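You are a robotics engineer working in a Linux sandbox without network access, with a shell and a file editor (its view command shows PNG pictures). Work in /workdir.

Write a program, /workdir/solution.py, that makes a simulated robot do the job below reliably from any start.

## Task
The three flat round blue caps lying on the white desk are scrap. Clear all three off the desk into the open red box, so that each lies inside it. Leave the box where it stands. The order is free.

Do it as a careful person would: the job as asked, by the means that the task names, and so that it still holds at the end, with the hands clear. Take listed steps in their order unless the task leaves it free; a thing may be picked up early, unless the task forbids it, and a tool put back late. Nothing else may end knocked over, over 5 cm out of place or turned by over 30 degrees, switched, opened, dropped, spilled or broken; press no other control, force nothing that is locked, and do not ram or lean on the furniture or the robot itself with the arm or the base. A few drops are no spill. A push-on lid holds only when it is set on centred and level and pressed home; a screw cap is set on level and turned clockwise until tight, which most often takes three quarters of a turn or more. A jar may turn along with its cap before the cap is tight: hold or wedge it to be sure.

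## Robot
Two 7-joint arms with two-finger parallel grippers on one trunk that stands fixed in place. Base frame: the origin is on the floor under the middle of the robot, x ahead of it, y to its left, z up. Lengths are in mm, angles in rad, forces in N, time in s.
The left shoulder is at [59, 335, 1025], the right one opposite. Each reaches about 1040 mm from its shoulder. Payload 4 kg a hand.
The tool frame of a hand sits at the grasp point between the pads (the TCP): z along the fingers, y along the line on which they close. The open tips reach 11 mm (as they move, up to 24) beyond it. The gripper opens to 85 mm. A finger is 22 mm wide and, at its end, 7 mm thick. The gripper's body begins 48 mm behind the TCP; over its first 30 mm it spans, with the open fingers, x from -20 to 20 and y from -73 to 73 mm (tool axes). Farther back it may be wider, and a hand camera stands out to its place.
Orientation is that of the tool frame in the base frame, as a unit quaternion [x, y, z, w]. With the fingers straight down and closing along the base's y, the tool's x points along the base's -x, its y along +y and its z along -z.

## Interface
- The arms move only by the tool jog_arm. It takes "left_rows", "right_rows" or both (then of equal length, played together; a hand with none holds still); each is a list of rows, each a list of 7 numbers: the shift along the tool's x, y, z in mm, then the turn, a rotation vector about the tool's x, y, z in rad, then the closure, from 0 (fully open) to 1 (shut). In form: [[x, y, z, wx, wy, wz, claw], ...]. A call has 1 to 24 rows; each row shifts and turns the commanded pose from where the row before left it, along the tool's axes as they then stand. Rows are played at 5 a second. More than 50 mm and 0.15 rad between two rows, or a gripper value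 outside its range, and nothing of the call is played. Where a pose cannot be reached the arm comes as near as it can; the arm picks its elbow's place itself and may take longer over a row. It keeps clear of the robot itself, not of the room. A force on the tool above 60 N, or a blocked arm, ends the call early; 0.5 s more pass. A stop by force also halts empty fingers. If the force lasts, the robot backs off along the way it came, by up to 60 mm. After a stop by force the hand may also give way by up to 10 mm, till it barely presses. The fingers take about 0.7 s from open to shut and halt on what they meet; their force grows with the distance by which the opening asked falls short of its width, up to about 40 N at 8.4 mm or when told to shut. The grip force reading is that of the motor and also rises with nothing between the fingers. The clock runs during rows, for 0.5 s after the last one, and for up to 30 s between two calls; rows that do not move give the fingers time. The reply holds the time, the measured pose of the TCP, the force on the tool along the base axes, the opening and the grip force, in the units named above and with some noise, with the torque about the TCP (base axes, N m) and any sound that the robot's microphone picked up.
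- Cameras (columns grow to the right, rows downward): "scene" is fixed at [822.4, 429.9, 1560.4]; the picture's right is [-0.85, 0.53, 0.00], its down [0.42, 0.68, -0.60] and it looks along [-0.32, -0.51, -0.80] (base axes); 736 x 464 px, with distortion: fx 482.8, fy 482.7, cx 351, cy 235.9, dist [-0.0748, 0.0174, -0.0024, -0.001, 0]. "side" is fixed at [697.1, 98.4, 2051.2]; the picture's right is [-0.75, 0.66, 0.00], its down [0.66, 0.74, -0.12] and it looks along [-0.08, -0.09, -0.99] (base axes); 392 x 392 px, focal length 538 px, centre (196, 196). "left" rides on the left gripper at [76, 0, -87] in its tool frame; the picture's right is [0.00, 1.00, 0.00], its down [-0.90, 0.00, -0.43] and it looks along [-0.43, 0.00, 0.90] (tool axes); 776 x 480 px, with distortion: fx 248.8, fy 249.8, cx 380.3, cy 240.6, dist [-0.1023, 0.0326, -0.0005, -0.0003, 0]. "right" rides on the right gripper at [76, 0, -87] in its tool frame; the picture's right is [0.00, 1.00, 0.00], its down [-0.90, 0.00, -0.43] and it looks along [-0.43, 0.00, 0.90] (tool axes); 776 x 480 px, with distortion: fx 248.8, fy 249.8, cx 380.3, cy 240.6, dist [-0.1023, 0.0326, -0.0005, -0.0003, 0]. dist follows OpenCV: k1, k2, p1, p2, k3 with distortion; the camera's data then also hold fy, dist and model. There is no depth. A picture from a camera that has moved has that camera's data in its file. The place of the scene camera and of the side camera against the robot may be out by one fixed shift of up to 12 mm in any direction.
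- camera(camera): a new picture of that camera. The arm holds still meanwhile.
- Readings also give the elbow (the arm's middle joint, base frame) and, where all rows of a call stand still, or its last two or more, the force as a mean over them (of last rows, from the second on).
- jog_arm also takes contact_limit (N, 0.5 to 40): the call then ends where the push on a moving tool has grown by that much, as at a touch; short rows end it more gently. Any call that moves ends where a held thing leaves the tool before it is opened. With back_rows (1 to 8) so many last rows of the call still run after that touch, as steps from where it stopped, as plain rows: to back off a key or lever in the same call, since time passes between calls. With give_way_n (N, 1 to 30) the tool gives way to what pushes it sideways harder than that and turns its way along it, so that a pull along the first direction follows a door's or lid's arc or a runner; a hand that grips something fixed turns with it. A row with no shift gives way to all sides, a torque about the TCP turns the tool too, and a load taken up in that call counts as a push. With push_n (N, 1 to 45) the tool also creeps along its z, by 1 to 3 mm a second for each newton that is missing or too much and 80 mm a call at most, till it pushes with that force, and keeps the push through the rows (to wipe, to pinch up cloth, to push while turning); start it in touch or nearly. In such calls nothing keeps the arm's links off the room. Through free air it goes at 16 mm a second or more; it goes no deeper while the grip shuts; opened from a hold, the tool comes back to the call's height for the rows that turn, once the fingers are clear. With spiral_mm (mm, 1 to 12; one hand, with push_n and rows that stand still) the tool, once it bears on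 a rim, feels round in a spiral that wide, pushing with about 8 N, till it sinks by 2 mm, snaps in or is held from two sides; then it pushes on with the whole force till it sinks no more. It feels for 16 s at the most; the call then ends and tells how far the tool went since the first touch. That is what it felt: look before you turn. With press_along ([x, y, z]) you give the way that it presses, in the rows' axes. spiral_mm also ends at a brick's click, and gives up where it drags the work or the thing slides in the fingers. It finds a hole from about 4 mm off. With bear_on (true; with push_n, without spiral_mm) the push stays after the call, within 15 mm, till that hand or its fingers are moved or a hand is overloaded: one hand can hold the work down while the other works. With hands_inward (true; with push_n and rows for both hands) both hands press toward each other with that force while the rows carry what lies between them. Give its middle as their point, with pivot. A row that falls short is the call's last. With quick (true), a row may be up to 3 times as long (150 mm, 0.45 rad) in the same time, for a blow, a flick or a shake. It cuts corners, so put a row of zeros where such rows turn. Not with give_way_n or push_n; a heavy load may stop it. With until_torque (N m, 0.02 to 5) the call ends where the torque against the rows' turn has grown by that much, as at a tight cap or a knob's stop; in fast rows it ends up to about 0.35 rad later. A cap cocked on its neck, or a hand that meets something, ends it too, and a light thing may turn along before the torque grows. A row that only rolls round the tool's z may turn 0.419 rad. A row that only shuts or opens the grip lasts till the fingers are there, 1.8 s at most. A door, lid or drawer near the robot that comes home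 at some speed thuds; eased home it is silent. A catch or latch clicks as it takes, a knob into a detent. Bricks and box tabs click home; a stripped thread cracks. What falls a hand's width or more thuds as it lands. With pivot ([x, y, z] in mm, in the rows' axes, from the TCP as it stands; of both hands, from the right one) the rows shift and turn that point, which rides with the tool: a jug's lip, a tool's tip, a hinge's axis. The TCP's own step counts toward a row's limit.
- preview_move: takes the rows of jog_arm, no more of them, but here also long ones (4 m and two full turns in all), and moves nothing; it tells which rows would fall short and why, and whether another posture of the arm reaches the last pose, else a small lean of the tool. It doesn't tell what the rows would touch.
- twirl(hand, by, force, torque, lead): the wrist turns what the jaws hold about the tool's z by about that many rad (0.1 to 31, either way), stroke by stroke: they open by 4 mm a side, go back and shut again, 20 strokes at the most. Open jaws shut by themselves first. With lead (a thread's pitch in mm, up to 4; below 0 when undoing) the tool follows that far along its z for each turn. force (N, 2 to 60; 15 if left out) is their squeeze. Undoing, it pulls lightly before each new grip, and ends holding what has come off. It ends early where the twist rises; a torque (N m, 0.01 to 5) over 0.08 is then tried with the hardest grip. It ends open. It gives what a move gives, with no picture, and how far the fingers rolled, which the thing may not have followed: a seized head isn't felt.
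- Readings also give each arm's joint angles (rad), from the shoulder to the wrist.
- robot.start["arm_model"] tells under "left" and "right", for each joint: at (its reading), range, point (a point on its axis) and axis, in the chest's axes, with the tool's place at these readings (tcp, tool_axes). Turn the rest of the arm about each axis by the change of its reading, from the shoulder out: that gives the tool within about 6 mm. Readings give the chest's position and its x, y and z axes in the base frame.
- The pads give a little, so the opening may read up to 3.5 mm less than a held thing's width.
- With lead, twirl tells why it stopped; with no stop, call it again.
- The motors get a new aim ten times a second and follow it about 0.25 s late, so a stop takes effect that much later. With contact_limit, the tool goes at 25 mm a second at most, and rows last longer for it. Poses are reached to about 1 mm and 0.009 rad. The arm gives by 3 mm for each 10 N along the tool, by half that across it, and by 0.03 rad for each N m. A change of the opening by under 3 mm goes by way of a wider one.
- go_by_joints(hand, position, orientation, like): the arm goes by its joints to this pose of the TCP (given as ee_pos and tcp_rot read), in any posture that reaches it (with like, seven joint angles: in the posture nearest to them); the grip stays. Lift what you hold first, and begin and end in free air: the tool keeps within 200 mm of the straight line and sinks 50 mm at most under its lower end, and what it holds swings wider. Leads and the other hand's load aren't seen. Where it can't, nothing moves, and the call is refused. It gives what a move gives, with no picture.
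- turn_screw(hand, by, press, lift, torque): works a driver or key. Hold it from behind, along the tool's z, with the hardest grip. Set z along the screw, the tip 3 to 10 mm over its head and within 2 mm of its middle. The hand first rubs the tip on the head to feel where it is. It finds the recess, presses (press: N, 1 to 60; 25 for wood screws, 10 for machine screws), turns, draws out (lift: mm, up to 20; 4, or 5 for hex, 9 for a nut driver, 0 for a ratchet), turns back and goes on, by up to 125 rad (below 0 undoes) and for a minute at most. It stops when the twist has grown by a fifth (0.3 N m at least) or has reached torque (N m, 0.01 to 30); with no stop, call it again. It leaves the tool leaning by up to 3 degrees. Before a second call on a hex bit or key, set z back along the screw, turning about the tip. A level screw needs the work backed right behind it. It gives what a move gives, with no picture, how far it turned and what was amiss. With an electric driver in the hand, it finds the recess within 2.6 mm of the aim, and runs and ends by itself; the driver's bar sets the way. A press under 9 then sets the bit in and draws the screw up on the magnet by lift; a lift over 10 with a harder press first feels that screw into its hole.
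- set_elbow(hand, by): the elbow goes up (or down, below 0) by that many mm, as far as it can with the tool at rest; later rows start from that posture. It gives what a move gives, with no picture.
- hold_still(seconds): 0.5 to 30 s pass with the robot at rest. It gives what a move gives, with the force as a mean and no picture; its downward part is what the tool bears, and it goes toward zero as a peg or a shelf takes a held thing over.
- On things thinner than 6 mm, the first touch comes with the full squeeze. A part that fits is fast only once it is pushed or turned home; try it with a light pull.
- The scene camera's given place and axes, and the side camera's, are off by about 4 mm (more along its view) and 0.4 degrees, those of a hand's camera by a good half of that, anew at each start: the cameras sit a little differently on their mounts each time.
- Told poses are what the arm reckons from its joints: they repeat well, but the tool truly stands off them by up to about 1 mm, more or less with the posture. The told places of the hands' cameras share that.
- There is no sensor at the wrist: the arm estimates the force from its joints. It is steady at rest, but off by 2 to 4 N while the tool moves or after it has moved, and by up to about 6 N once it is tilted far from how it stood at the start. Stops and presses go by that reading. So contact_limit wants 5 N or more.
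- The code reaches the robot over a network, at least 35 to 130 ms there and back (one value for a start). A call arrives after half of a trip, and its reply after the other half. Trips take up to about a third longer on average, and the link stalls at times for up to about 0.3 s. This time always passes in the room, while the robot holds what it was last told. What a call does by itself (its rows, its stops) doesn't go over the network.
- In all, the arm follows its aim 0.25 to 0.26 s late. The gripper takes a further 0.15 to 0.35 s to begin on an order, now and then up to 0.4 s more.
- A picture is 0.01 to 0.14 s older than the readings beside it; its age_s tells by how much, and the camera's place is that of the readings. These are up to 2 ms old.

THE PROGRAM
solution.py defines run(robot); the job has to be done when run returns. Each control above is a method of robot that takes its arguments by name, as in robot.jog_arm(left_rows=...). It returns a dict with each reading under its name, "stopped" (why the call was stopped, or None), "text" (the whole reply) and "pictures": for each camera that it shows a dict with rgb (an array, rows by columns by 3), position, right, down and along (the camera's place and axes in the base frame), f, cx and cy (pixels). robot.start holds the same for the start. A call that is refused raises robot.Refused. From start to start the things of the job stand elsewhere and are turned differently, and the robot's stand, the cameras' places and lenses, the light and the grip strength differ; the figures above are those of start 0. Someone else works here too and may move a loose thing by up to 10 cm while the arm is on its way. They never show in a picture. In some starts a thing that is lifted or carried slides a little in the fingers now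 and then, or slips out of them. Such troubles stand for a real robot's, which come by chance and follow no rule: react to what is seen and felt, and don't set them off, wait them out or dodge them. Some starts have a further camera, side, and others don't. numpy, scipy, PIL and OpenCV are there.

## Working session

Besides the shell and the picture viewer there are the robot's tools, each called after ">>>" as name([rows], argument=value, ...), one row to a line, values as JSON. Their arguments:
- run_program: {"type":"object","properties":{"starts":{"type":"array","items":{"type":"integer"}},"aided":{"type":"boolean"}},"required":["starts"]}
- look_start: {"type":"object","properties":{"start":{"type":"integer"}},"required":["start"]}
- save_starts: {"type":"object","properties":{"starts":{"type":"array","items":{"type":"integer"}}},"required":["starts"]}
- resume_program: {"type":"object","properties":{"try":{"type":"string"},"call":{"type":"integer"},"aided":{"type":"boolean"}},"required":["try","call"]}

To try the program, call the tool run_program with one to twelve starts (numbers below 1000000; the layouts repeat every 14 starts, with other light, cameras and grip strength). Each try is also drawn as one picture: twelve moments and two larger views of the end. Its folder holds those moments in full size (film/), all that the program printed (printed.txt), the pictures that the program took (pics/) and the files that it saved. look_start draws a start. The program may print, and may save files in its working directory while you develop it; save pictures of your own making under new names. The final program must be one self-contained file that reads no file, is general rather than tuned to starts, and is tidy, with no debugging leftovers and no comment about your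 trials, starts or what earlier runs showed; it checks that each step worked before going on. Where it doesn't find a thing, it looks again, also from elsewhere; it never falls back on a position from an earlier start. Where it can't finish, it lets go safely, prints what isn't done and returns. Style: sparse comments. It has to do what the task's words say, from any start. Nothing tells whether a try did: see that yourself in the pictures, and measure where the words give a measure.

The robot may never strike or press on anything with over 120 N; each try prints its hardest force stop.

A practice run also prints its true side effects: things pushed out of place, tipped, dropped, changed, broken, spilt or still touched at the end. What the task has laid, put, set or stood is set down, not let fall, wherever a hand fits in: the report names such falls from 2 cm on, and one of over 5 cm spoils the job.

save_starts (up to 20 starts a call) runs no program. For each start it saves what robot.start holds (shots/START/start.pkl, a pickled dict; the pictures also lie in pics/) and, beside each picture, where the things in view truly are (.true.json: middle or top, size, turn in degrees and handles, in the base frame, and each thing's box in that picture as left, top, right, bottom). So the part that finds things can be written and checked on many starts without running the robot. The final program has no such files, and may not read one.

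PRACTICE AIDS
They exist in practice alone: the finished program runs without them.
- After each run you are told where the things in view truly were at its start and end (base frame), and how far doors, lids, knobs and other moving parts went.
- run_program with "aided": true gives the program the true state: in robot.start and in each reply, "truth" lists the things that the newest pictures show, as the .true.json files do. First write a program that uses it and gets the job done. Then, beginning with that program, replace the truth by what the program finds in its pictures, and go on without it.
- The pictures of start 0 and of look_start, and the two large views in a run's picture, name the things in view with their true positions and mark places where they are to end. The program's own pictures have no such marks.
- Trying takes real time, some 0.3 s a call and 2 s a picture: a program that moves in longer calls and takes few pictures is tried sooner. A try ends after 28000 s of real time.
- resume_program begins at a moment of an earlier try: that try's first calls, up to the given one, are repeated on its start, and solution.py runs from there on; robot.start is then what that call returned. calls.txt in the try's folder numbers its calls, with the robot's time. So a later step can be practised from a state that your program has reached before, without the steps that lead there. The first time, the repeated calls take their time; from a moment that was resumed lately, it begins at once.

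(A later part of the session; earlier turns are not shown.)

View /workdir/dev/side.png

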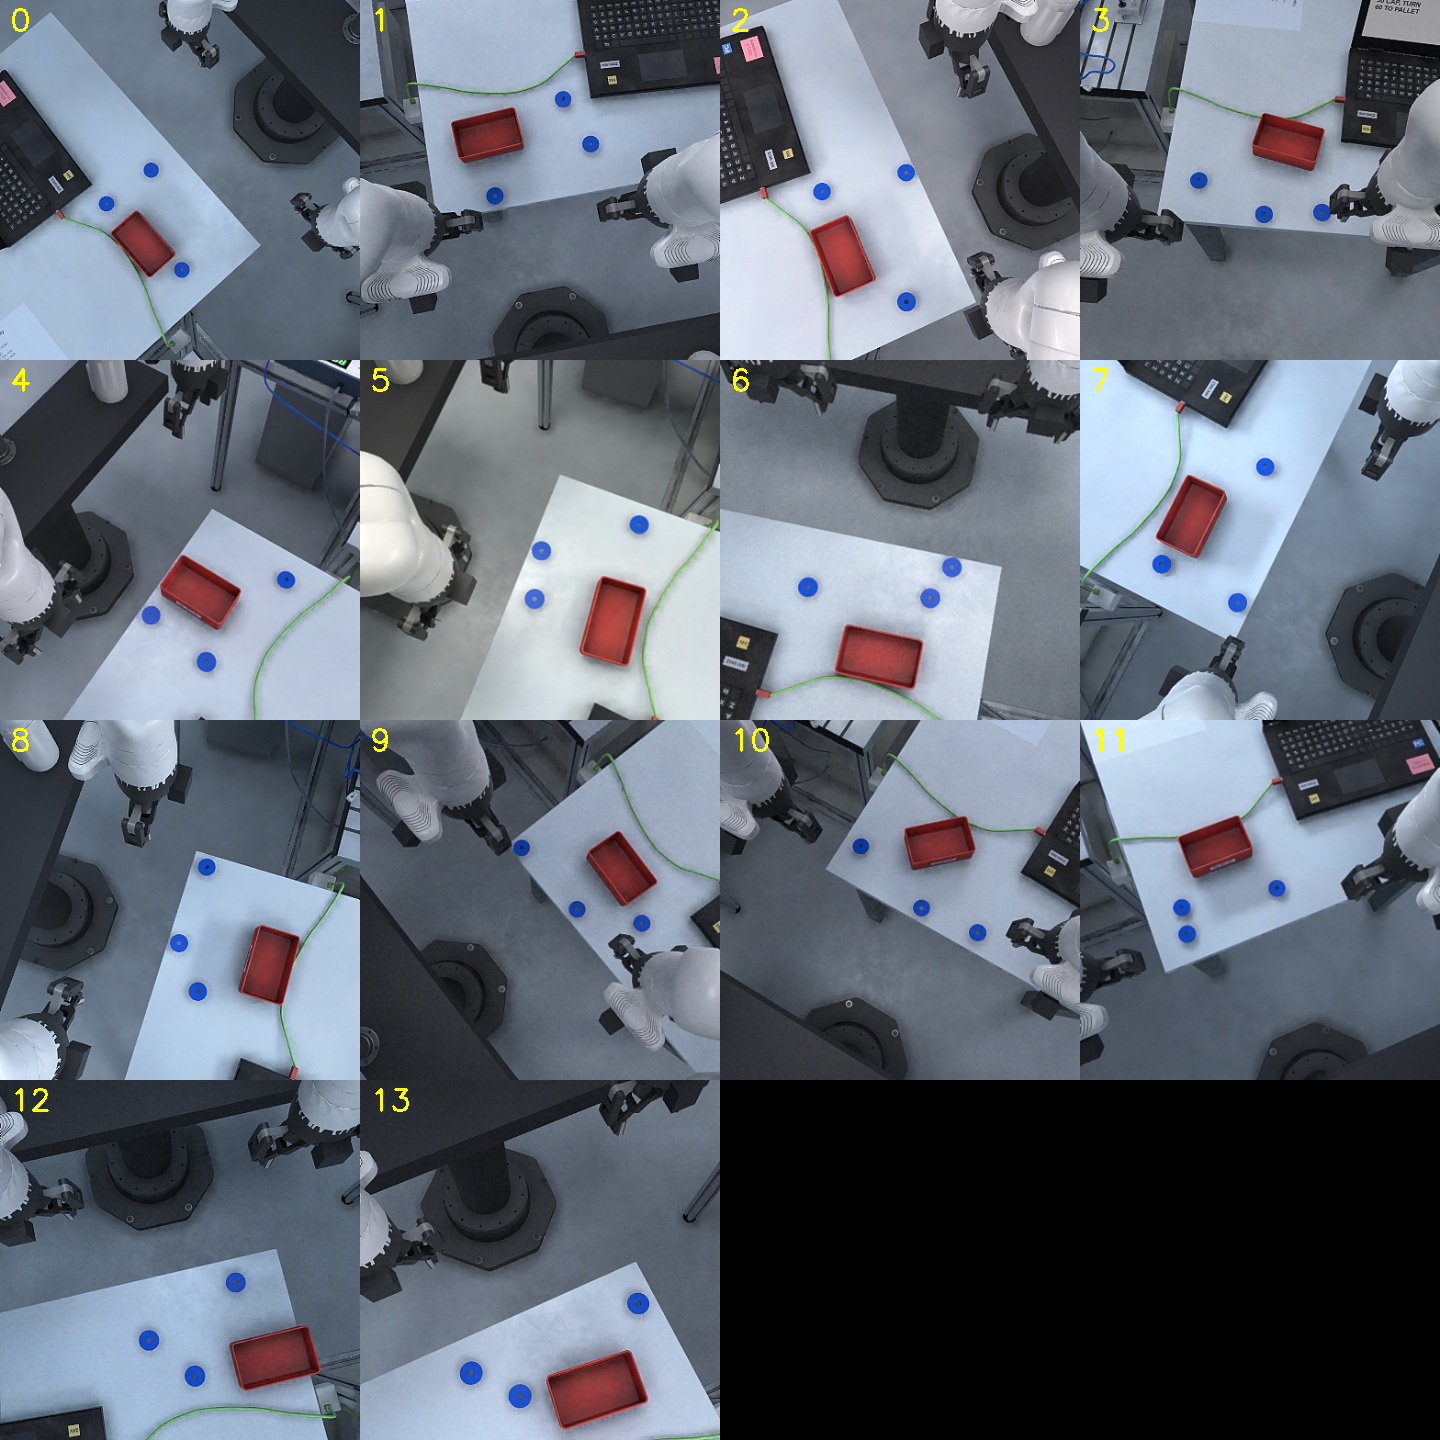

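View /workdir/dev/caps.png

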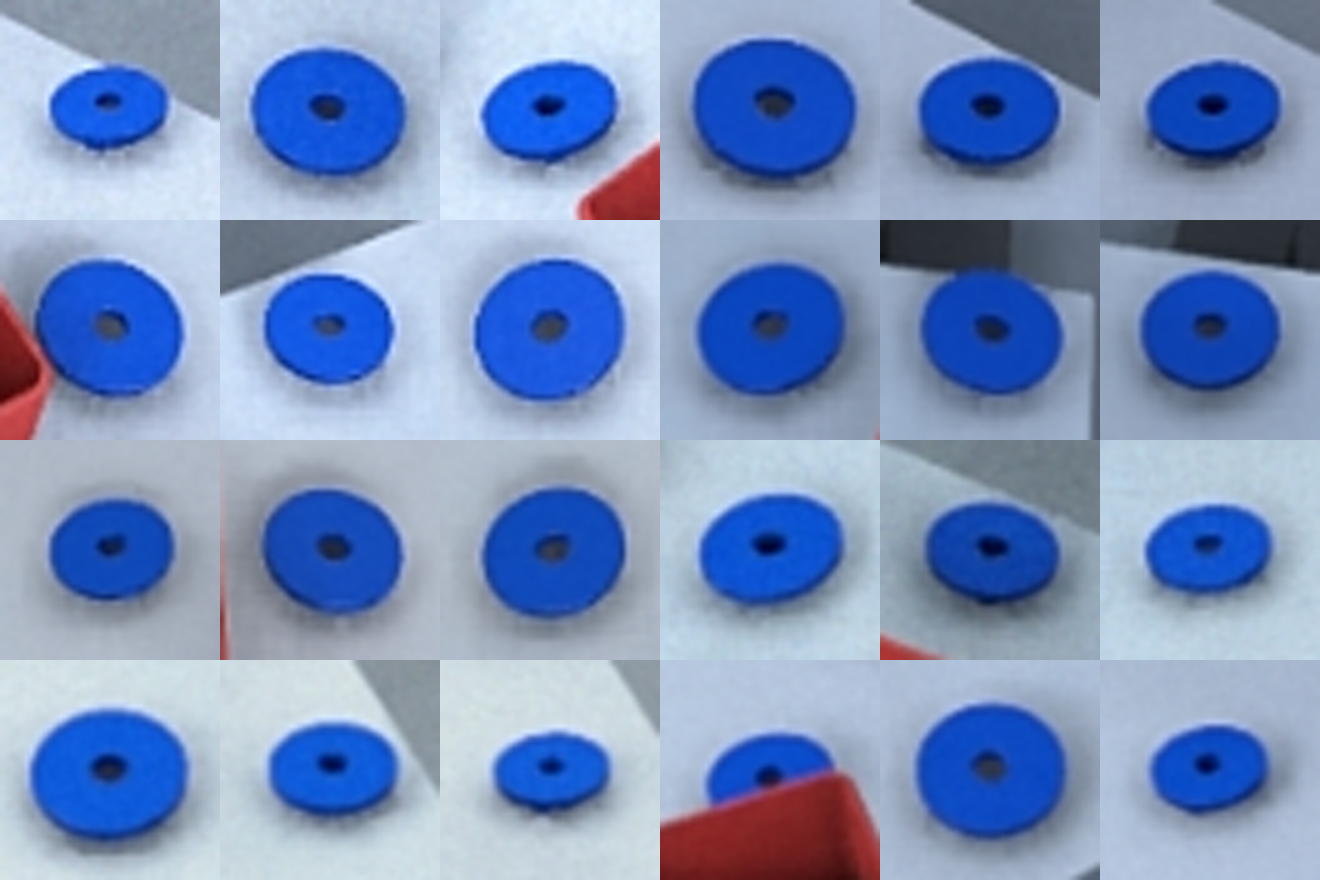

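```bash
cd /workdir; python3 -c "
import pickle,numpy as np
for i in range(20):
    s=pickle.load(open(f'shots/{i}/start.pkl','rb'))
    p=s['pictures']
    print(i,s['left_joint angles'][6],s['right_joint angles'][6],s['left_tcp_rot'],p['left']['f'],p['left']['rgb'].shape,p['scene']['f'],p['left'].get('dist'),p['scene'].get('model'),p['side'].get('dist'))
P=np.array(s['arm_model']['left']['point']);print(np.linalg.norm(P[3]-P[1]),np.linalg.norm(P[5]-P[3]),np.linalg.norm(P[5]-s['arm_model']['left']['tcp']))
"
cat > solution.py <<'EOF'
import numpy as np, pickle
from scipy.spatial.transform import Rotation as Rot

def orient(h, lean=0., roll=0.):
    c, s = np.cos(h), np.sin(h)
    return np.array([[c, s, 0], [s, -c, 0], [0, 0, -1.]]) @ Rot.from_euler('YX', [lean, roll]).as_matrix()

class B:
    def __init__(s, robot):
        s.r = robot; s.st = robot.start; s.n = 0; s.claw = {'left': 0, 'right': 0}
    def pose(s, h):
        return np.array(s.st[h + '_ee_pos']), Rot.from_quat(s.st[h + '_tcp_rot']).as_matrix()
    def jog(s, h, rows, **k):
        for i in range(0, len(rows), 24):
            s.st = s.r.jog_arm(**{h + '_rows': rows[i:i + 24]}, **k)
        st = s.st
        print(h, st['clock'], st[h + '_ee_pos'], st[h + '_contact_force'], st[h + '_gripper_width'], st[h + '_grasp_force'], st[h + '_joint angles'], st[h + '_elbow'], st['stopped'], list(st['pictures']))
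    def move(s, h, p, R, step=40, claw=None, **k):
        if claw is not None: s.claw[h] = claw
        p0, R0 = s.pose(h)
        w = Rot.from_matrix(R0.T @ R).as_rotvec()
        n = int(max(np.linalg.norm(p - p0) / step, np.linalg.norm(w) / .14)) + 1
        rows = []
        for i in range(n):
            Ri = R0 @ Rot.from_rotvec(w * i / n).as_matrix()
            rows.append([*map(float, Ri.T @ (p - p0) / n), *map(float, w / n), s.claw[h]])
        s.jog(h, rows, **k)
        p1, R1 = s.pose(h)
        print('   err', np.round(p1 - p, 1), np.round(Rot.from_matrix(R1.T @ R).as_rotvec(), 3))
    def grip(s, h, c, n=1):
        s.claw[h] = c
        s.jog(h, [[0, 0, 0, 0, 0, 0, c]] * n)
    def pic(s, c):
        r = s.r.camera(camera=c)
        pickle.dump(r, open(f'p{s.n:02d}_{c}.pkl', 'wb')); s.n += 1
        return r

def run(robot):
    b = B(robot); A = np.array; d = np.radians
    b.move('right', A([430, -300, 1100.]), orient(d(180)))
    print(b.st['text'])
    b.move('left', A([480, 200, 1050.]), orient(d(-90)))
    b.move('left', A([560, 100, 1000.]), orient(d(0)))
    r = b.pic('left'); print(r['text']); print(r.get('truth'))
    b.move('left', A([700, 50, 930.]), orient(0, d(12)))
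    b.pic('left'); b.pic('scene')
    b.move('left', A([631, -82, 860.]), orient(d(-30), d(10)), claw=0.33)
    b.pic('left')
    R = orient(d(-30), d(10))
    b.move('left', A([631, -82, 790.]) - R[:, 2] * 17, R)
    b.pic('left')
    b.move('left', A([631, -82, 770.]) - R[:, 2] * 17, R)
    b.move('left', A([631, -82, 758.]) - R[:, 2] * 17, R, step=1.2, contact_limit=7)
    print(b.st['text'])
    b.grip('left', .33, 3)
    p, _ = b.pose('left')
    b.move('left', p + A([0, 0, 4.]), R)
    b.grip('left', 1.)
    b.pic('left')
    b.move('left', p + A([0, 0, 100.]), R)
    b.pic('left')
    b.move('left', A([560, 0, 960.]), orient(d(-90)))
    # right camera looks at the left hand from the side
    along = A([0, 1., 0])
    b.move('right', A([560, -200, 1000.]), orient(d(90)))
    b.pic('right')
    b.move('right', A([560, -160, 900.]), orient(d(90), d(50)))
    b.pic('right')
    b.move('right', A([560, -130, 885.]), orient(d(90), d(85)))
    b.pic('right')
    b.pic('scene')
EOF
```

```text
0 2.868 2.524 [0.002, 1.0, 0.0, 0.002] 248.8 (480, 776, 3) 482.8 [-0.1023  0.0326 -0.0005 -0.0003  0.    ] radial None
1 2.499 2.541 [0.0, 1.0, -0.001, 0.0] 248.8 (480, 776, 3) 597.7 [-0.1023  0.0326 -0.0005 -0.0003  0.    ] radial None
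2 2.538 2.525 [0.001, 1.0, 0.0, 0.0] 248.8 (480, 776, 3) 538.7 [-0.1023  0.0326 -0.0005 -0.0003  0.    ] radial None
3 2.519 2.513 [-0.001, 1.0, 0.0, 0.0] 248.8 (480, 776, 3) 585.4 [-0.1023  0.0326 -0.0005 -0.0003  0.    ] radial None
4 2.574 2.477 [0.001, 1.0, 0.0, -0.001] 248.8 (480, 776, 3) 505.2 [-0.1023  0.0326 -0.0005 -0.0003  0.    ] radial None
5 2.679 2.433 [0.001, 1.0, 0.0, -0.001] 248.8 (480, 776, 3) 543.4 [-0.1023  0.0326 -0.0005 -0.0003  0.    ] radial None
6 2.704 2.482 [0.001, 1.0, 0.0, 0.0] 248.8 (480, 776, 3) 597.7 [-0.1023  0.0326 -0.0005 -0.0003  0.    ] radial None
7 2.543 2.491 [0.001, 1.0, 0.0, -0.001] 248.8 (480, 776, 3) 597.7 [-0.1023  0.0326 -0.0005 -0.0003  0.    ] radial None
8 2.59 2.567 [0.0, 1.0, 0.0, 0.0] 248.8 (480, 776, 3) 488.8 [-0.1023  0.0326 -0.0005 -0.0003  0.    ] radial None
9 2.501 2.464 [0.0, 1.0, 0.0, 0.0] 248.8 (480, 776, 3) 586.2 [-0.1023  0.0326 -0.0005 -0.0003  0.    ] radial None
10 2.363 2.496 [0.001, 1.0, -0.001, 0.001] 248.8 (480, 776, 3) 597.7 [-0.1023  0.0326 -0.0005 -0.0003  0.    ] radial None
11 2.927 2.524 [0.001, 1.0, -0.002, 0.001] 248.8 (480, 776, 3) 597.7 [-0.1023  0.0326 -0.0005 -0.0003  0.    ] radial None
12 2.684 2.45 [0.0, 1.0, 0.0, 0.001] 248.8 (480, 776, 3) 505.1 [-0.1023  0.0326 -0.0005 -0.0003  0.    ] radial None
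13 2.388 2.55 [0.0, 1.0, 0.0, 0.0] 248.8 (480, 776, 3) 552.3 [-0.1023  0.0326 -0.0005 -0.0003  0.    ] radial None
14 2.592 2.553 [0.0, 1.0, 0.0, 0.0] 248.8 (480, 776, 3) 523.6 [-0.1023  0.0326 -0.0005 -0.0003  0.    ] radial None
15 2.48 2.548 [0.0, 1.0, -0.001, 0.001] 248.8 (480, 776, 3) 542.7 [-0.1023  0.0326 -0.0005 -0.0003  0.    ] radial None
16 2.543 2.531 [0.001, 1.0, 0.0, -0.001] 248.8 (480, 776, 3) 530.4 [-0.1023  0.0326 -0.0005 -0.0003  0.    ] radial None
17 2.48 2.538 [0.001, 1.0, 0.0, 0.0] 248.8 (480, 776, 3) 538.6 [-0.1023  0.0326 -0.0005 -0.0003  0.    ] radial None
18 2.456 2.506 [-0.001, 1.0, 0.0, 0.001] 248.8 (480, 776, 3) 597.7 [-0.1023  0.0326 -0.0005 -0.0003  0.    ] radial None
19 2.478 2.499 [0.001, 1.0, -0.001, -0.001] 248.8 (480, 776, 3) 586.9 [-0.1023  0.0326 -0.0005 -0.0003  0.    ] radial None
420.8338745871107 314.4769307914334 309.50066235793423
```

>>> run_program(starts=[0], aided=true)

```text
start 0: the program ran to its end; ended at 32 s after 27 calls; force stops 0; side effects: cap is still touched; picture: runs/002_start0/film.png
truly, at the start (base frame, mm): dispensed cylinder cap middle [631.0, -82.0, 764.0], turned 123.0 degrees; reject box middle [770.0, 50.0, 787.0], turned -90.0 degrees; stray cylinder cap middle [742.0, 164.0, 764.0], turned 68.0 degrees; cylinder cap middle [776.0, -93.0, 764.0], turned -140.0 degrees
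truly, at the end (base frame, mm): dispensed cylinder cap middle [559.0, 0.0, 938.0], turned 64.0 degrees; reject box middle [770.0, 50.0, 787.0], turned -90.0 degrees; stray cylinder cap middle [742.0, 164.0, 764.0], turned 68.0 degrees; cylinder cap middle [776.0, -93.0, 764.0], turned -140.0 degrees; network plug middle [882.0, -154.0, 774.0], turned -94.0 degrees; network cable middle [860.0, 115.0, 750.0]; laptop middle [890.0, -358.0, 772.0], turned -94.0 degrees
the commanded pose now lies on the row's line, as far along as the tool got []
   err [-0.   0.3  7.3] [-0.001  0.003  0.004]
clock: 16.7
left_ee_pos: [628.4, -80.2, 782.0]
left_tcp_rot: [0.963, -0.256, 0.083, 0.022]
left_contact_force: [-1.4, 0.3, 1.7]
left_wrist_torque: [0.13, -0.21, 0.18]
left_gripper_width: 57.2
left_grasp_force: 0.1
left_joint angles: [0.649, 1.063, 0.045, 0.977, -0.028, 0.929, -0.098]
left_elbow: [356.0, 112.1, 1229.1]
right_ee_pos: [430.1, -300.0, 1099.8]
right_tcp_rot: [0.001, 1.0, 0.0, 0.0]
right_contact_force: [0.2, 1.0, -0.2]
right_wrist_torque: [-0.26, -0.18, 0.01]
right_gripper_width: 85.1
right_grasp_force: 0.0
right_joint angles: [-0.531, 0.206, -0.756, 1.515, 0.141, 1.477, 2.913]
right_elbow: [127.1, -376.9, 1437.9]
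left joints allow a turn about the tool's z of: [3.665, -3.316]
chest position: [-0.0, 0.1, 1024.7]
chest axes: [[1.0, 0.0, 0.0], [0.0, 1.0, 0.0], [0.0, 0.0, 1.0]]
stopped in row 9 (left hand): the force on the tool changed by as much as was asked; the commanded pose now lies on the row's line, as far along as the tool got
left 17.9 [628.6, -80.4, 782.0] [-1.1, 0.0, 1.0] 57.2 0.2 [0.649, 1.063, 0.045, 0.979, -0.028, 0.929, -0.098] [356.0, 112.1, 1229.1] None []
left 18.8 [628.9, -80.4, 785.6] [-1.5, 1.0, 0.5] 57.2 0.1 [0.648, 1.058, 0.044, 0.976, -0.026, 0.934, -0.087] [356.0, 113.0, 1230.9] None []
   err [ 0.3  0.  -0.4] [ 0.001  0.    -0.004]
left 20.6 [629.1, -80.5, 786.0] [-1.2, 0.9, 0.5] 40.0 40.0 [0.648, 1.058, 0.044, 0.976, -0.026, 0.935, -0.087] [356.0, 113.0, 1230.9] None []
left 22.0 [627.9, -80.1, 881.7] [-0.7, 0.4, -0.5] 40.0 40.0 [0.646, 0.955, 0.042, 0.876, -0.019, 1.14, -0.091] [338.0, 126.9, 1266.9] None []
   err [-0.7  0.3 -0.3] [-0.     0.003 -0.004]
left 24.4 [559.3, -0.3, 960.3] [-0.3, 0.5, -1.6] 40.0 40.2 [0.489, 0.771, -0.209, 1.0, 0.147, 1.381, 0.897] [320.9, 197.0, 1327.1] None []
   err [-0.7 -0.3  0.3] [ 0.    -0.003  0.006]
right 27.6 [560.0, -200.7, 1000.7] [0.1, 1.2, -0.3] 85.1 0.1 [0.035, 0.56, -0.38, 1.286, 0.206, 1.333, 1.159] [281.1, -328.1, 1383.1] None []
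   err [ 0.  -0.7  0.7] [ 0.001  0.001 -0.003]
right 29.8 [560.1, -159.3, 900.3] [-1.8, 1.8, 0.1] 85.1 0.1 [-0.581, 0.934, -0.791, 1.602, -0.354, 0.852, 1.85] [336.1, -519.9, 1279.0] None []
   err [0.1 0.7 0.3] [-0.008 -0.     0.003]
right 31.8 [560.6, -130.2, 884.1] [-3.6, 1.0, -0.2] 85.1 0.0 [-0.754, 1.478, -1.018, 1.553, -0.482, 0.902, 2.215] [359.1, -622.0, 1069.0] None []
   err [ 0.6 -0.2 -0.9] [ 0.002 -0.001  0.002]
```

```bash
cd /workdir; ls runs/002_start0 runs/002_start0/pics; head -c 6000 runs/002_start0/printed.txt | cut -c1-700; cat runs/002_start0/calls.txt | cut -c1-150 | head -30
```

```text
runs/002_start0:
calls.txt
film
film.png
p00_left.pkl
p01_left.pkl
p02_scene.pkl
p03_left.pkl
p04_left.pkl
p05_left.pkl
p06_left.pkl
p07_right.pkl
p08_right.pkl
p09_right.pkl
p10_scene.pkl
pics
printed.txt
solution.py

runs/002_start0/pics:
000_left.json
000_left.png
000_right.json
000_right.png
000_scene.json
000_scene.png
000_side.json
000_side.png
005_left.json
005_left.png
007_left.json
007_left.png
008_scene.json
008_scene.png
010_left.json
010_left.png
012_left.json
012_left.png
019_left.json
019_left.png
022_left.json
022_left.png
026_right.json
026_right.png
028_right.json
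028_right.png
030_right.json
030_right.png
031_scene.json
031_scene.png
right 1.6 [430.3, -300.3, 1099.8] [-1.5, 1.3, -0.1] 85.1 0.0 [-0.532, 0.204, -0.756, 1.515, 0.14, 1.477, 2.915] [126.1, -377.0, 1438.0] None []
   err [ 0.3 -0.3 -0.2] [ 0.002  0.002 -0.002]
clock: 1.6
left_ee_pos: [476.9, 261.3, 1069.6]
left_tcp_rot: [0.002, 1.0, 0.0, 0.001]
left_contact_force: [0.0, 0.8, 0.3]
left_wrist_torque: [-0.08, -0.01, 0.06]
left_gripper_width: 85.1
left_grasp_force: 0.0
left_joint angles: [-0.138, 0.298, -0.412, 1.456, 0.12, 1.41, 2.868]
left_elbow: [179.1, 352.0, 1427.9]
right_ee_pos: [430.3, -300.3, 1099.8]
right_tcp_rot: [0.001, 1.0, 0.001, 0.001]
right_contact_force: [-1.5, 1.3, -0.1]
right_wrist_torque: [-0.24, -0.31, 0.21]
right_gripper_width: 85.1
right_grasp_force: 0.0
right_joint angles: [-0.532, 0.204, -0.756, 1.515, 0.14, 1.477, 2.915]
right_elbow: [126.1, -377.0, 1438.0]
right joints allow a turn about the tool's z of: [6.109, -0.175]
chest position: [-0.0, 0.1, 1024.7]
chest axes: [[1.0, -0.0001, 0.0], [0.0001, 1.0, 0.0], [0.0, 0.0, 1.0]]
left 4.6 [480.0, 199.9, 1050.0] [-0.8, 1.1, 1.2] 85.1 0.1 [0.178, 0.332, -0.168, 1.449, 0.054, 1.372, 1.218] [194.8, 311.1, 1422.9] None []
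   err [ 0.  -0.1  0. ] [0.006 0.003 0.003]
left 7.7 [560.1, 99.6, 1000.9] [0.3, 0.4, 0.6] 85.1 0.1 [0.504, 0.611, 0.143, 1.152, -0.084, 1.384, -0.37] [273.9, 218.0, 1368.9] None []
   err [ 0.1 -0.4  0.9] [0. 0. 0.]
taken
[{'name': 'dispensed cylinder cap', 'centre': [631.0, -82.0, 764.0], 'size': [40.0, 40.0, 8.0], 'yaw': 123.0, 'tilt': 0, 'foot_top_z': [760.0, 768.0]}, {'name': 'reject box', 'centre': [770.0, 50.0, 787.0], 'size': [150.0, 90.0, 55.0], 'yaw': -90.0, 'tilt': 0, 'foot_top_z': [760.0, 815.0]}, {'name': 'stray cylinder cap', 'centre': [742.0, 164.0, 764.0], 'size': [40.0, 40.0, 8.0], 'yaw': 68.0, 'tilt': 0, 'foot_top_z': [760.0, 768.0]}, {'name': 'cylinder cap', 'centre': [776.0, -93.0, 764.0], 'size': [40.0, 40.0, 8.0], 'yaw': -140.0, 'tilt': 0, 'foot_top_z': [760.0, 768.0]}, {'name': 'network cable', 'centre': [860.0, 115.0, 750.0], 'corners': [[883.0, -137.0, 774.0], [902.0, 305.0, 640.0], [9
left 9.7 [700.5, 50.1, 930.7] [-1.3, 0.5, -0.3] 85.1 0.0 [0.513, 0.899, 0.171, 0.845, -0.052, 1.21, -0.407] [350.1, 173.0, 1286.0] None []
   err [0.5 0.1 0.7] [ 0.002 -0.003  0.   ]
left 11.8 [631.0, -82.3, 860.6] [-1.0, 0.9, 0.1] 57.2 0.2 [0.644, 0.981, 0.028, 0.892, 0.0, 1.093, -0.11] [343.0, 124.0, 1258.9] None []
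   err [ 0.  -0.3  0.6] [-0.004 -0.003  0.001]
left 13.0 [628.0, -80.3, 805.9] [-0.4, 0.8, 0.4] 57.2 0.1 [0.649, 1.033, 0.044, 0.963, -0.026, 0.976, -0.087] [351.0, 116.1, 1240.1] None []
   err [-0.4  0.2 -0.8] [ 0.002  0.002 -0.004]
left 14.2 [628.8, -80.8, 787.8] [0.4, 1.1, 0.3] 57.2 0.1 [0.649, 1.056, 0.047, 0.976, -0.028, 0.939, -0.096] [354.8, 113.0, 1232.0] None []
   err [ 0.4 -0.3  1.1] [0.001 0.    0.004]
left 16.7 [628.4, -80.2, 782.0] [-1.4, 0.3, 1.7] 57.2 0.1 [0.649, 1.063, 0.045, 0.977, -0.028, 0.929, -0.098] [356.0, 112.1, 1229.1] stopped in row 9 (left hand): the force on the tool changed by as much as was asked; the commanded pose now lies on the row's line, as far along as the tool got []
   err [-0.   0.3  7.3] [-0.001  0.003  0.004]
clock: 16.7
left_ee_pos: [628.4, -80.2, 782.0]
left_tcp_rot: [0.963, -0.256, 0.083, 0.022]
left_contact_force: [-1.4, 0.3, 1.7]
left_wrist_torque: [0.13, -0.21, 0.18]
left_gripper_width: 57.2
left_grasp_force: 0.1
left_joint angles: [0.649, 1.063, 0.045, 0.977, -0.028, 0.929, -0.098]
left_elbow: [356.0, 112.1, 1229.1]
right_ee_pos: [430.1, -300.0, 1099.8]
right_tcp_rot: [0.001, 1.0, 0.0, 0.0]
right_contact_force: [0.2, 1.0, -0.2]
right_wrist_torque: [-0.26, -0.18, 0.01]
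right_gripper_width: 85.1
right_grasp_force: 0.0
right_joint angles: [-0.531, 0.206, -0.756, 1.515, 0.141, 1.477, 2.913]
right_elbow: [127.1, -376.9, 1437.9]
left joints allow a turn about the tool's z of: [3.665, -3.316]
chest position: [-0.0, 0.1, 1024.7]
chest axes: [[1.0, 0.0, 0.0], [0.0, 1.0, 0.0], [0.0, 0.0, 1.0]]
stopped in row 9 (left hand): the force on the tool changed by as much as was asked; the commanded pose now lies on the row's line, as far along as the tool got
left 17.9 [628.6, -80.4, 782.0] [-1.1, 0.0, 1.0] 57.2 0.2 [0.649, 1.063, 0.045, 0.979, -0.028, 0.929, -0.098] [356.0, 112.1, 1229.1] None []
left 18.8 [628.9, -80.4, 785.6] [-1.5, 1.0, 0.5] 57.2 0.1 [0.648, 1.058, 0.044, 0.976, -0.026, 0.934, -0.087] [356.0, 113.0, 1230.9] None []
   err [ 0.3  0.  -0.4] [ 0.001  0.    -0.004]
left 20.6 [629.1, -80.5, 786.0] [-1.2, 0.9, 0.5] 40.0 40.0 [0.648, 1.058, 0.044, 0.976, -0.026, 0.935, -0.087] [356.0, 113.0, 1230.9] None []
left 22.0 [627.9, -80.1, 881.7] [-0.7, 0.4, -0.5] 40.0 40.0 [0.646, 0.955, 0.042, 0.876, -0.019, 1.14, -0.091] [338.0, 126.9, 1266.9] None []
   err [-0.7  0.3 -0.3] [-0.     0.003 -0.004]
left 24.4 [559.3, -0.3, 960.3] [-0.3, 0.5, -1.6] 40.0 40.2 [0.489, 0.771, -0.209, 1.0, 0.147, 1.381, 0.897] [320.9, 197.0, 1327.1] None []
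   err [-0.7 -0.3  0.3] [ 0.    -0.003  0.006]
right 27.6 [560.0, -200.7, 1000.7] [0.1, 1.2, -0.3] 85.1 0.1 [0.035, 0.56, -0.38, 1.286, 0.206, 1.333, 1.159] [281.1, -328.1, 1383.1] None []
   err [ 0.  -0.7  0.7] [ 0.001  0.001 -0.003]
right 29.8 [560.1, -159.3, 900.3] [-1.8, 1.8, 0.1] 85.1 0.1 [-0.581, 0.934, -0.791, 1.602, -0.354, 0.852, 1.85] [336.1, -519.9, 1279.0] None []
   err [0.1 0.7 0.3] [-0.008 -0.     0.003]
right 31.8 [560.6, -130.2, 884.1] [-3.6, 1.0, -0.2] 85.1 0.0 [-0.754, 1.478, -1.018, 1.553, -0.482, 0.902, 2.215] [359.1, -622.0, 1069.0] None []
   err [ 0.6 -0.2 -0.9] [ 0.002 -0.001  0.002]
1 1.6 s jog_arm
2 4.6 s jog_arm
3 7.7 s jog_arm
4 7.8 s camera
5 9.7 s jog_arm
6 9.8 s camera
7 10.0 s camera
8 11.8 s jog_arm
9 12.0 s camera
10 13.0 s jog_arm
11 13.2 s camera
12 14.2 s jog_arm
13 16.7 s jog_arm
14 17.9 s jog_arm
15 18.8 s jog_arm
16 20.6 s jog_arm
17 20.7 s camera
18 22.0 s jog_arm
19 22.1 s camera
20 24.4 s jog_arm
21 27.6 s jog_arm
22 27.7 s camera
23 29.8 s jog_arm
24 29.9 s camera
25 31.8 s jog_arm
26 31.9 s camera
27 32.1 s camera
```

```bash
cd /workdir; python3 -c "
import cv2,numpy as np
d='runs/002_start0/pics/'
ims=[cv2.imread(d+n+'.png') for n in ['005_left','007_left','010_left','012_left','019_left','022_left']]
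cv2.imwrite('dev/a.png',np.vstack([np.hstack(ims[j:j+2]) for j in (0,2,4)]))
im=cv2.imread(d+'030_right.png')
cv2.imwrite('dev/b.png',cv2.resize(im[60:380,200:560],None,fx=3,fy=3,interpolation=cv2.INTER_CUBIC))
"
```

```text
(no output)
```

View /workdir/dev/a.png

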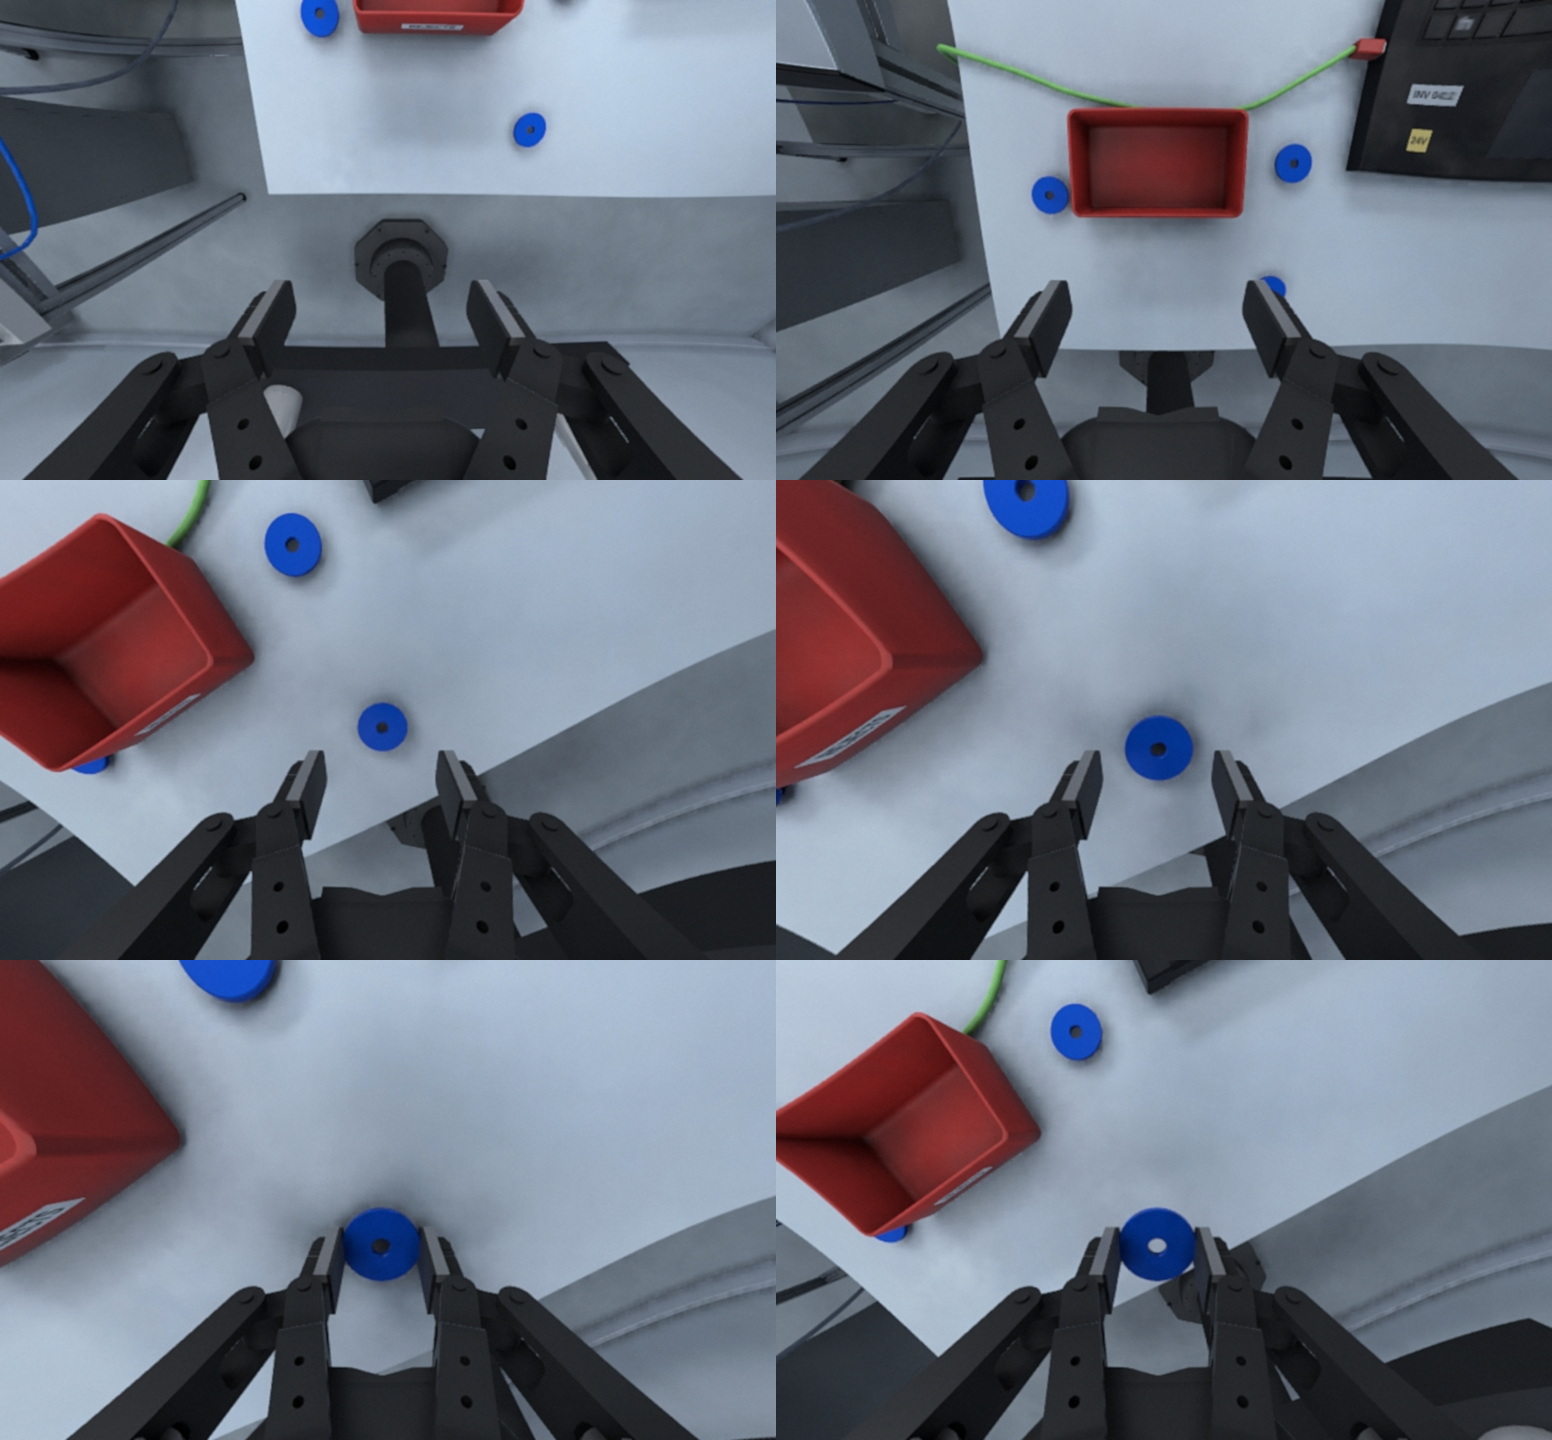

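View /workdir/dev/b.png

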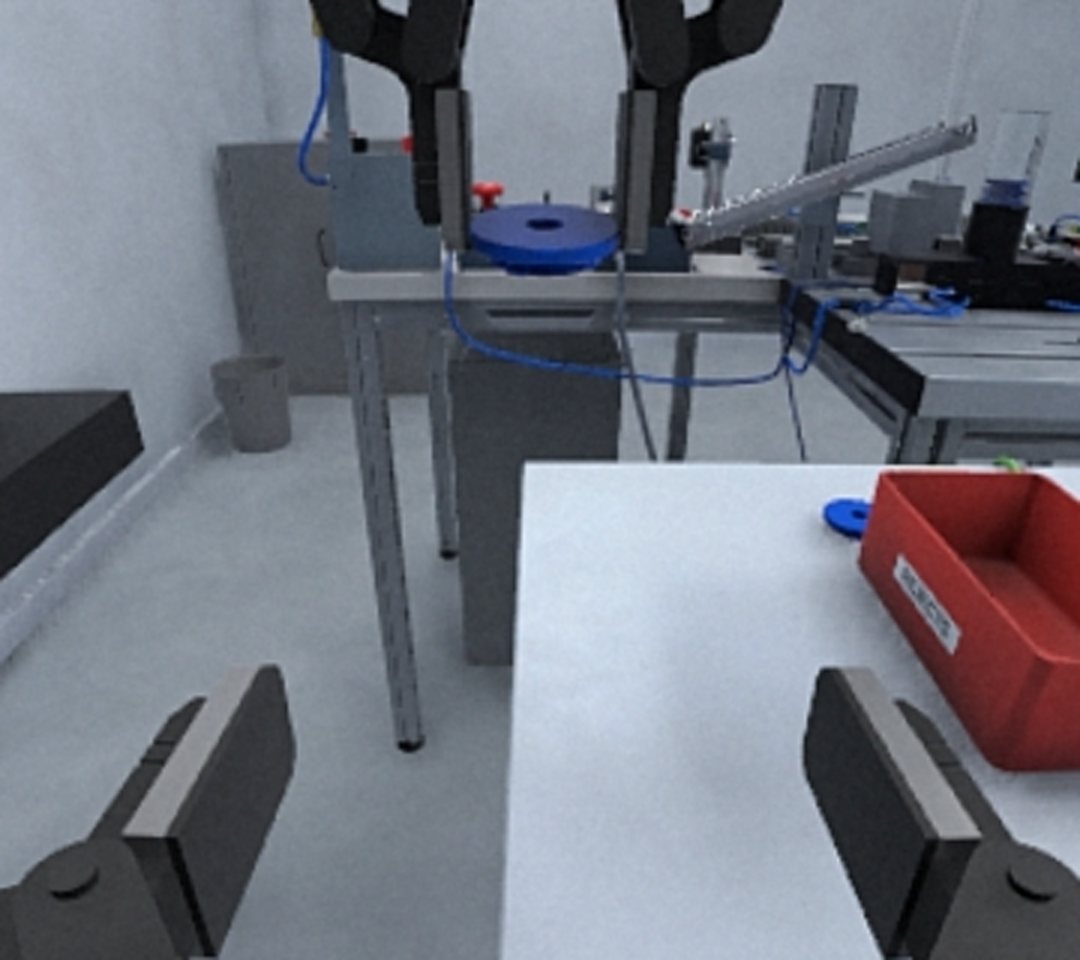

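```bash
cd /workdir; cat > dev/prof.py <<'EOF'
import cv2,numpy as np,pickle
from scipy.spatial.transform import Rotation as Rot
def proj(p,X):
    d=X-p['position']; R=np.array([p['right'],p['down'],p['along']])
    K=np.array([[p['f'],0,p['cx']],[0,p.get('fy',p['f']),p['cy']],[0,0,1]])
    return cv2.projectPoints((d@R.T).reshape(-1,3),np.zeros(3),np.zeros(3),K,np.array(p.get('dist',np.zeros(5)),float))[0].reshape(X.shape[:-1]+(2,))
r=pickle.load(open('runs/002_start0/p09_right.pkl','rb'));p=r['pictures']['right']
print(list(r))
P=np.array(r['left_ee_pos']);R=Rot.from_quat(r['left_tcp_rot']).as_matrix()
S=6
y,z=np.meshgrid(np.arange(-80,80,1/S),np.arange(-90,40,1/S))
X=P+np.stack([y*0+11,y,z],-1)@R.T
uv=proj(p,X).astype(np.float32)
im=cv2.remap(p['rgb'][:,:,::-1],uv[...,0],uv[...,1],cv2.INTER_CUBIC)
im=(255*(im/255.)**.6).astype(np.uint8)
for k in range(-80,81,10):
    cv2.line(im,((k+80)*S,0),((k+80)*S,2000),(0,255,255),1);cv2.putText(im,str(k),((k+80)*S+2,12),0,.4,(0,0,255))
for k in range(-90,41,10):
    cv2.line(im,(0,(k+90)*S),(2000,(k+90)*S),(0,255,255),1);cv2.putText(im,str(k),(2,(k+90)*S-2),0,.4,(0,0,255))
cv2.imwrite('dev/b.png',im)
EOF
python3 dev/prof.py
```

```text
['stopped', 'text', 'taken', 'truth', 'pictures']Traceback (most recent call last):
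  File "/workdir/dev/prof.py", line 9, in <module>
    P=np.array(r['left_ee_pos']);R=Rot.from_quat(r['left_tcp_rot']).as_matrix()
               ~^^^^^^^^^^^^^^^
KeyError: 'left_ee_pos'
```

View /workdir/dev/b.png

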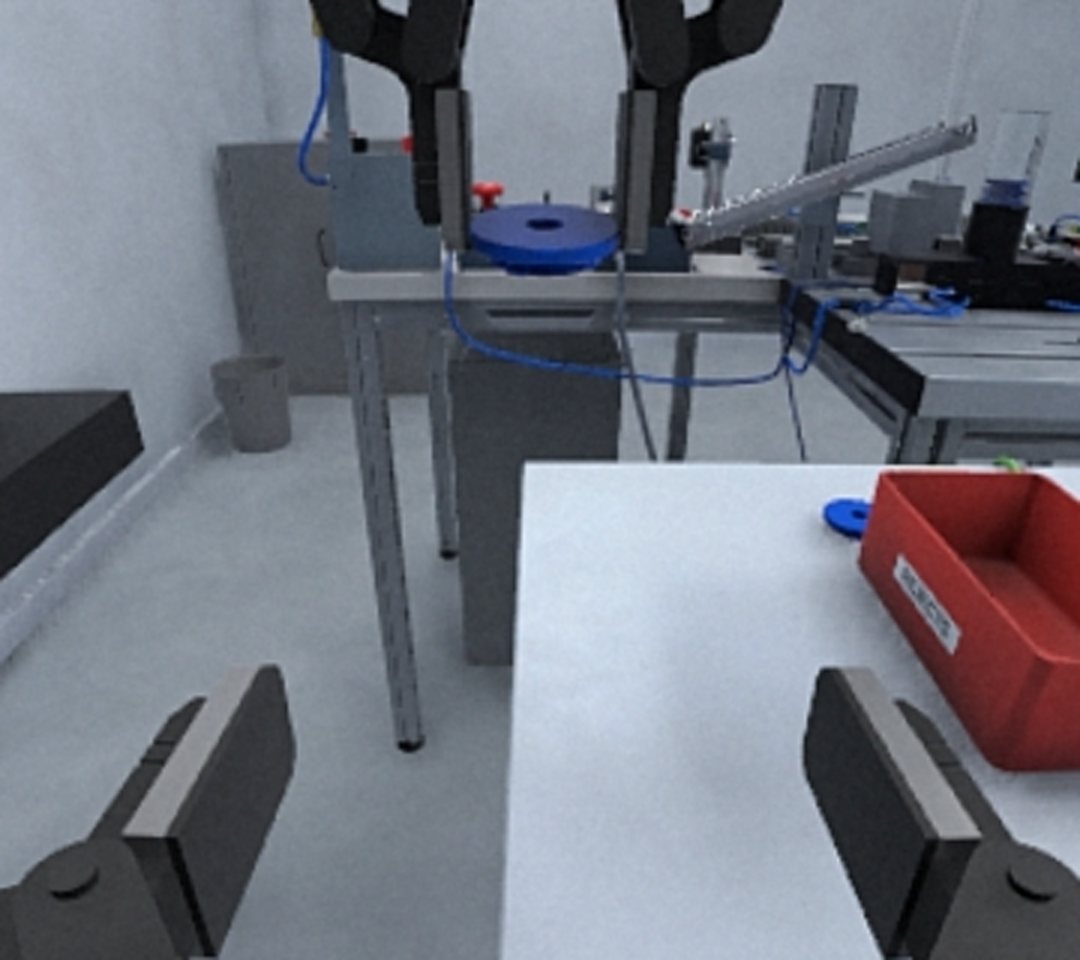

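```bash
cd /workdir; sed -i "s|^P=np.array(r\['left_ee_pos.*|P=np.array([559.3,-0.3,960.3]);R=np.array([[0,-1,0],[-1,0,0],[0,0,-1.]])|; s|S=6|S=5|" dev/prof.py; python3 dev/prof.py
```

```text
['stopped', 'text', 'taken', 'truth', 'pictures']
```

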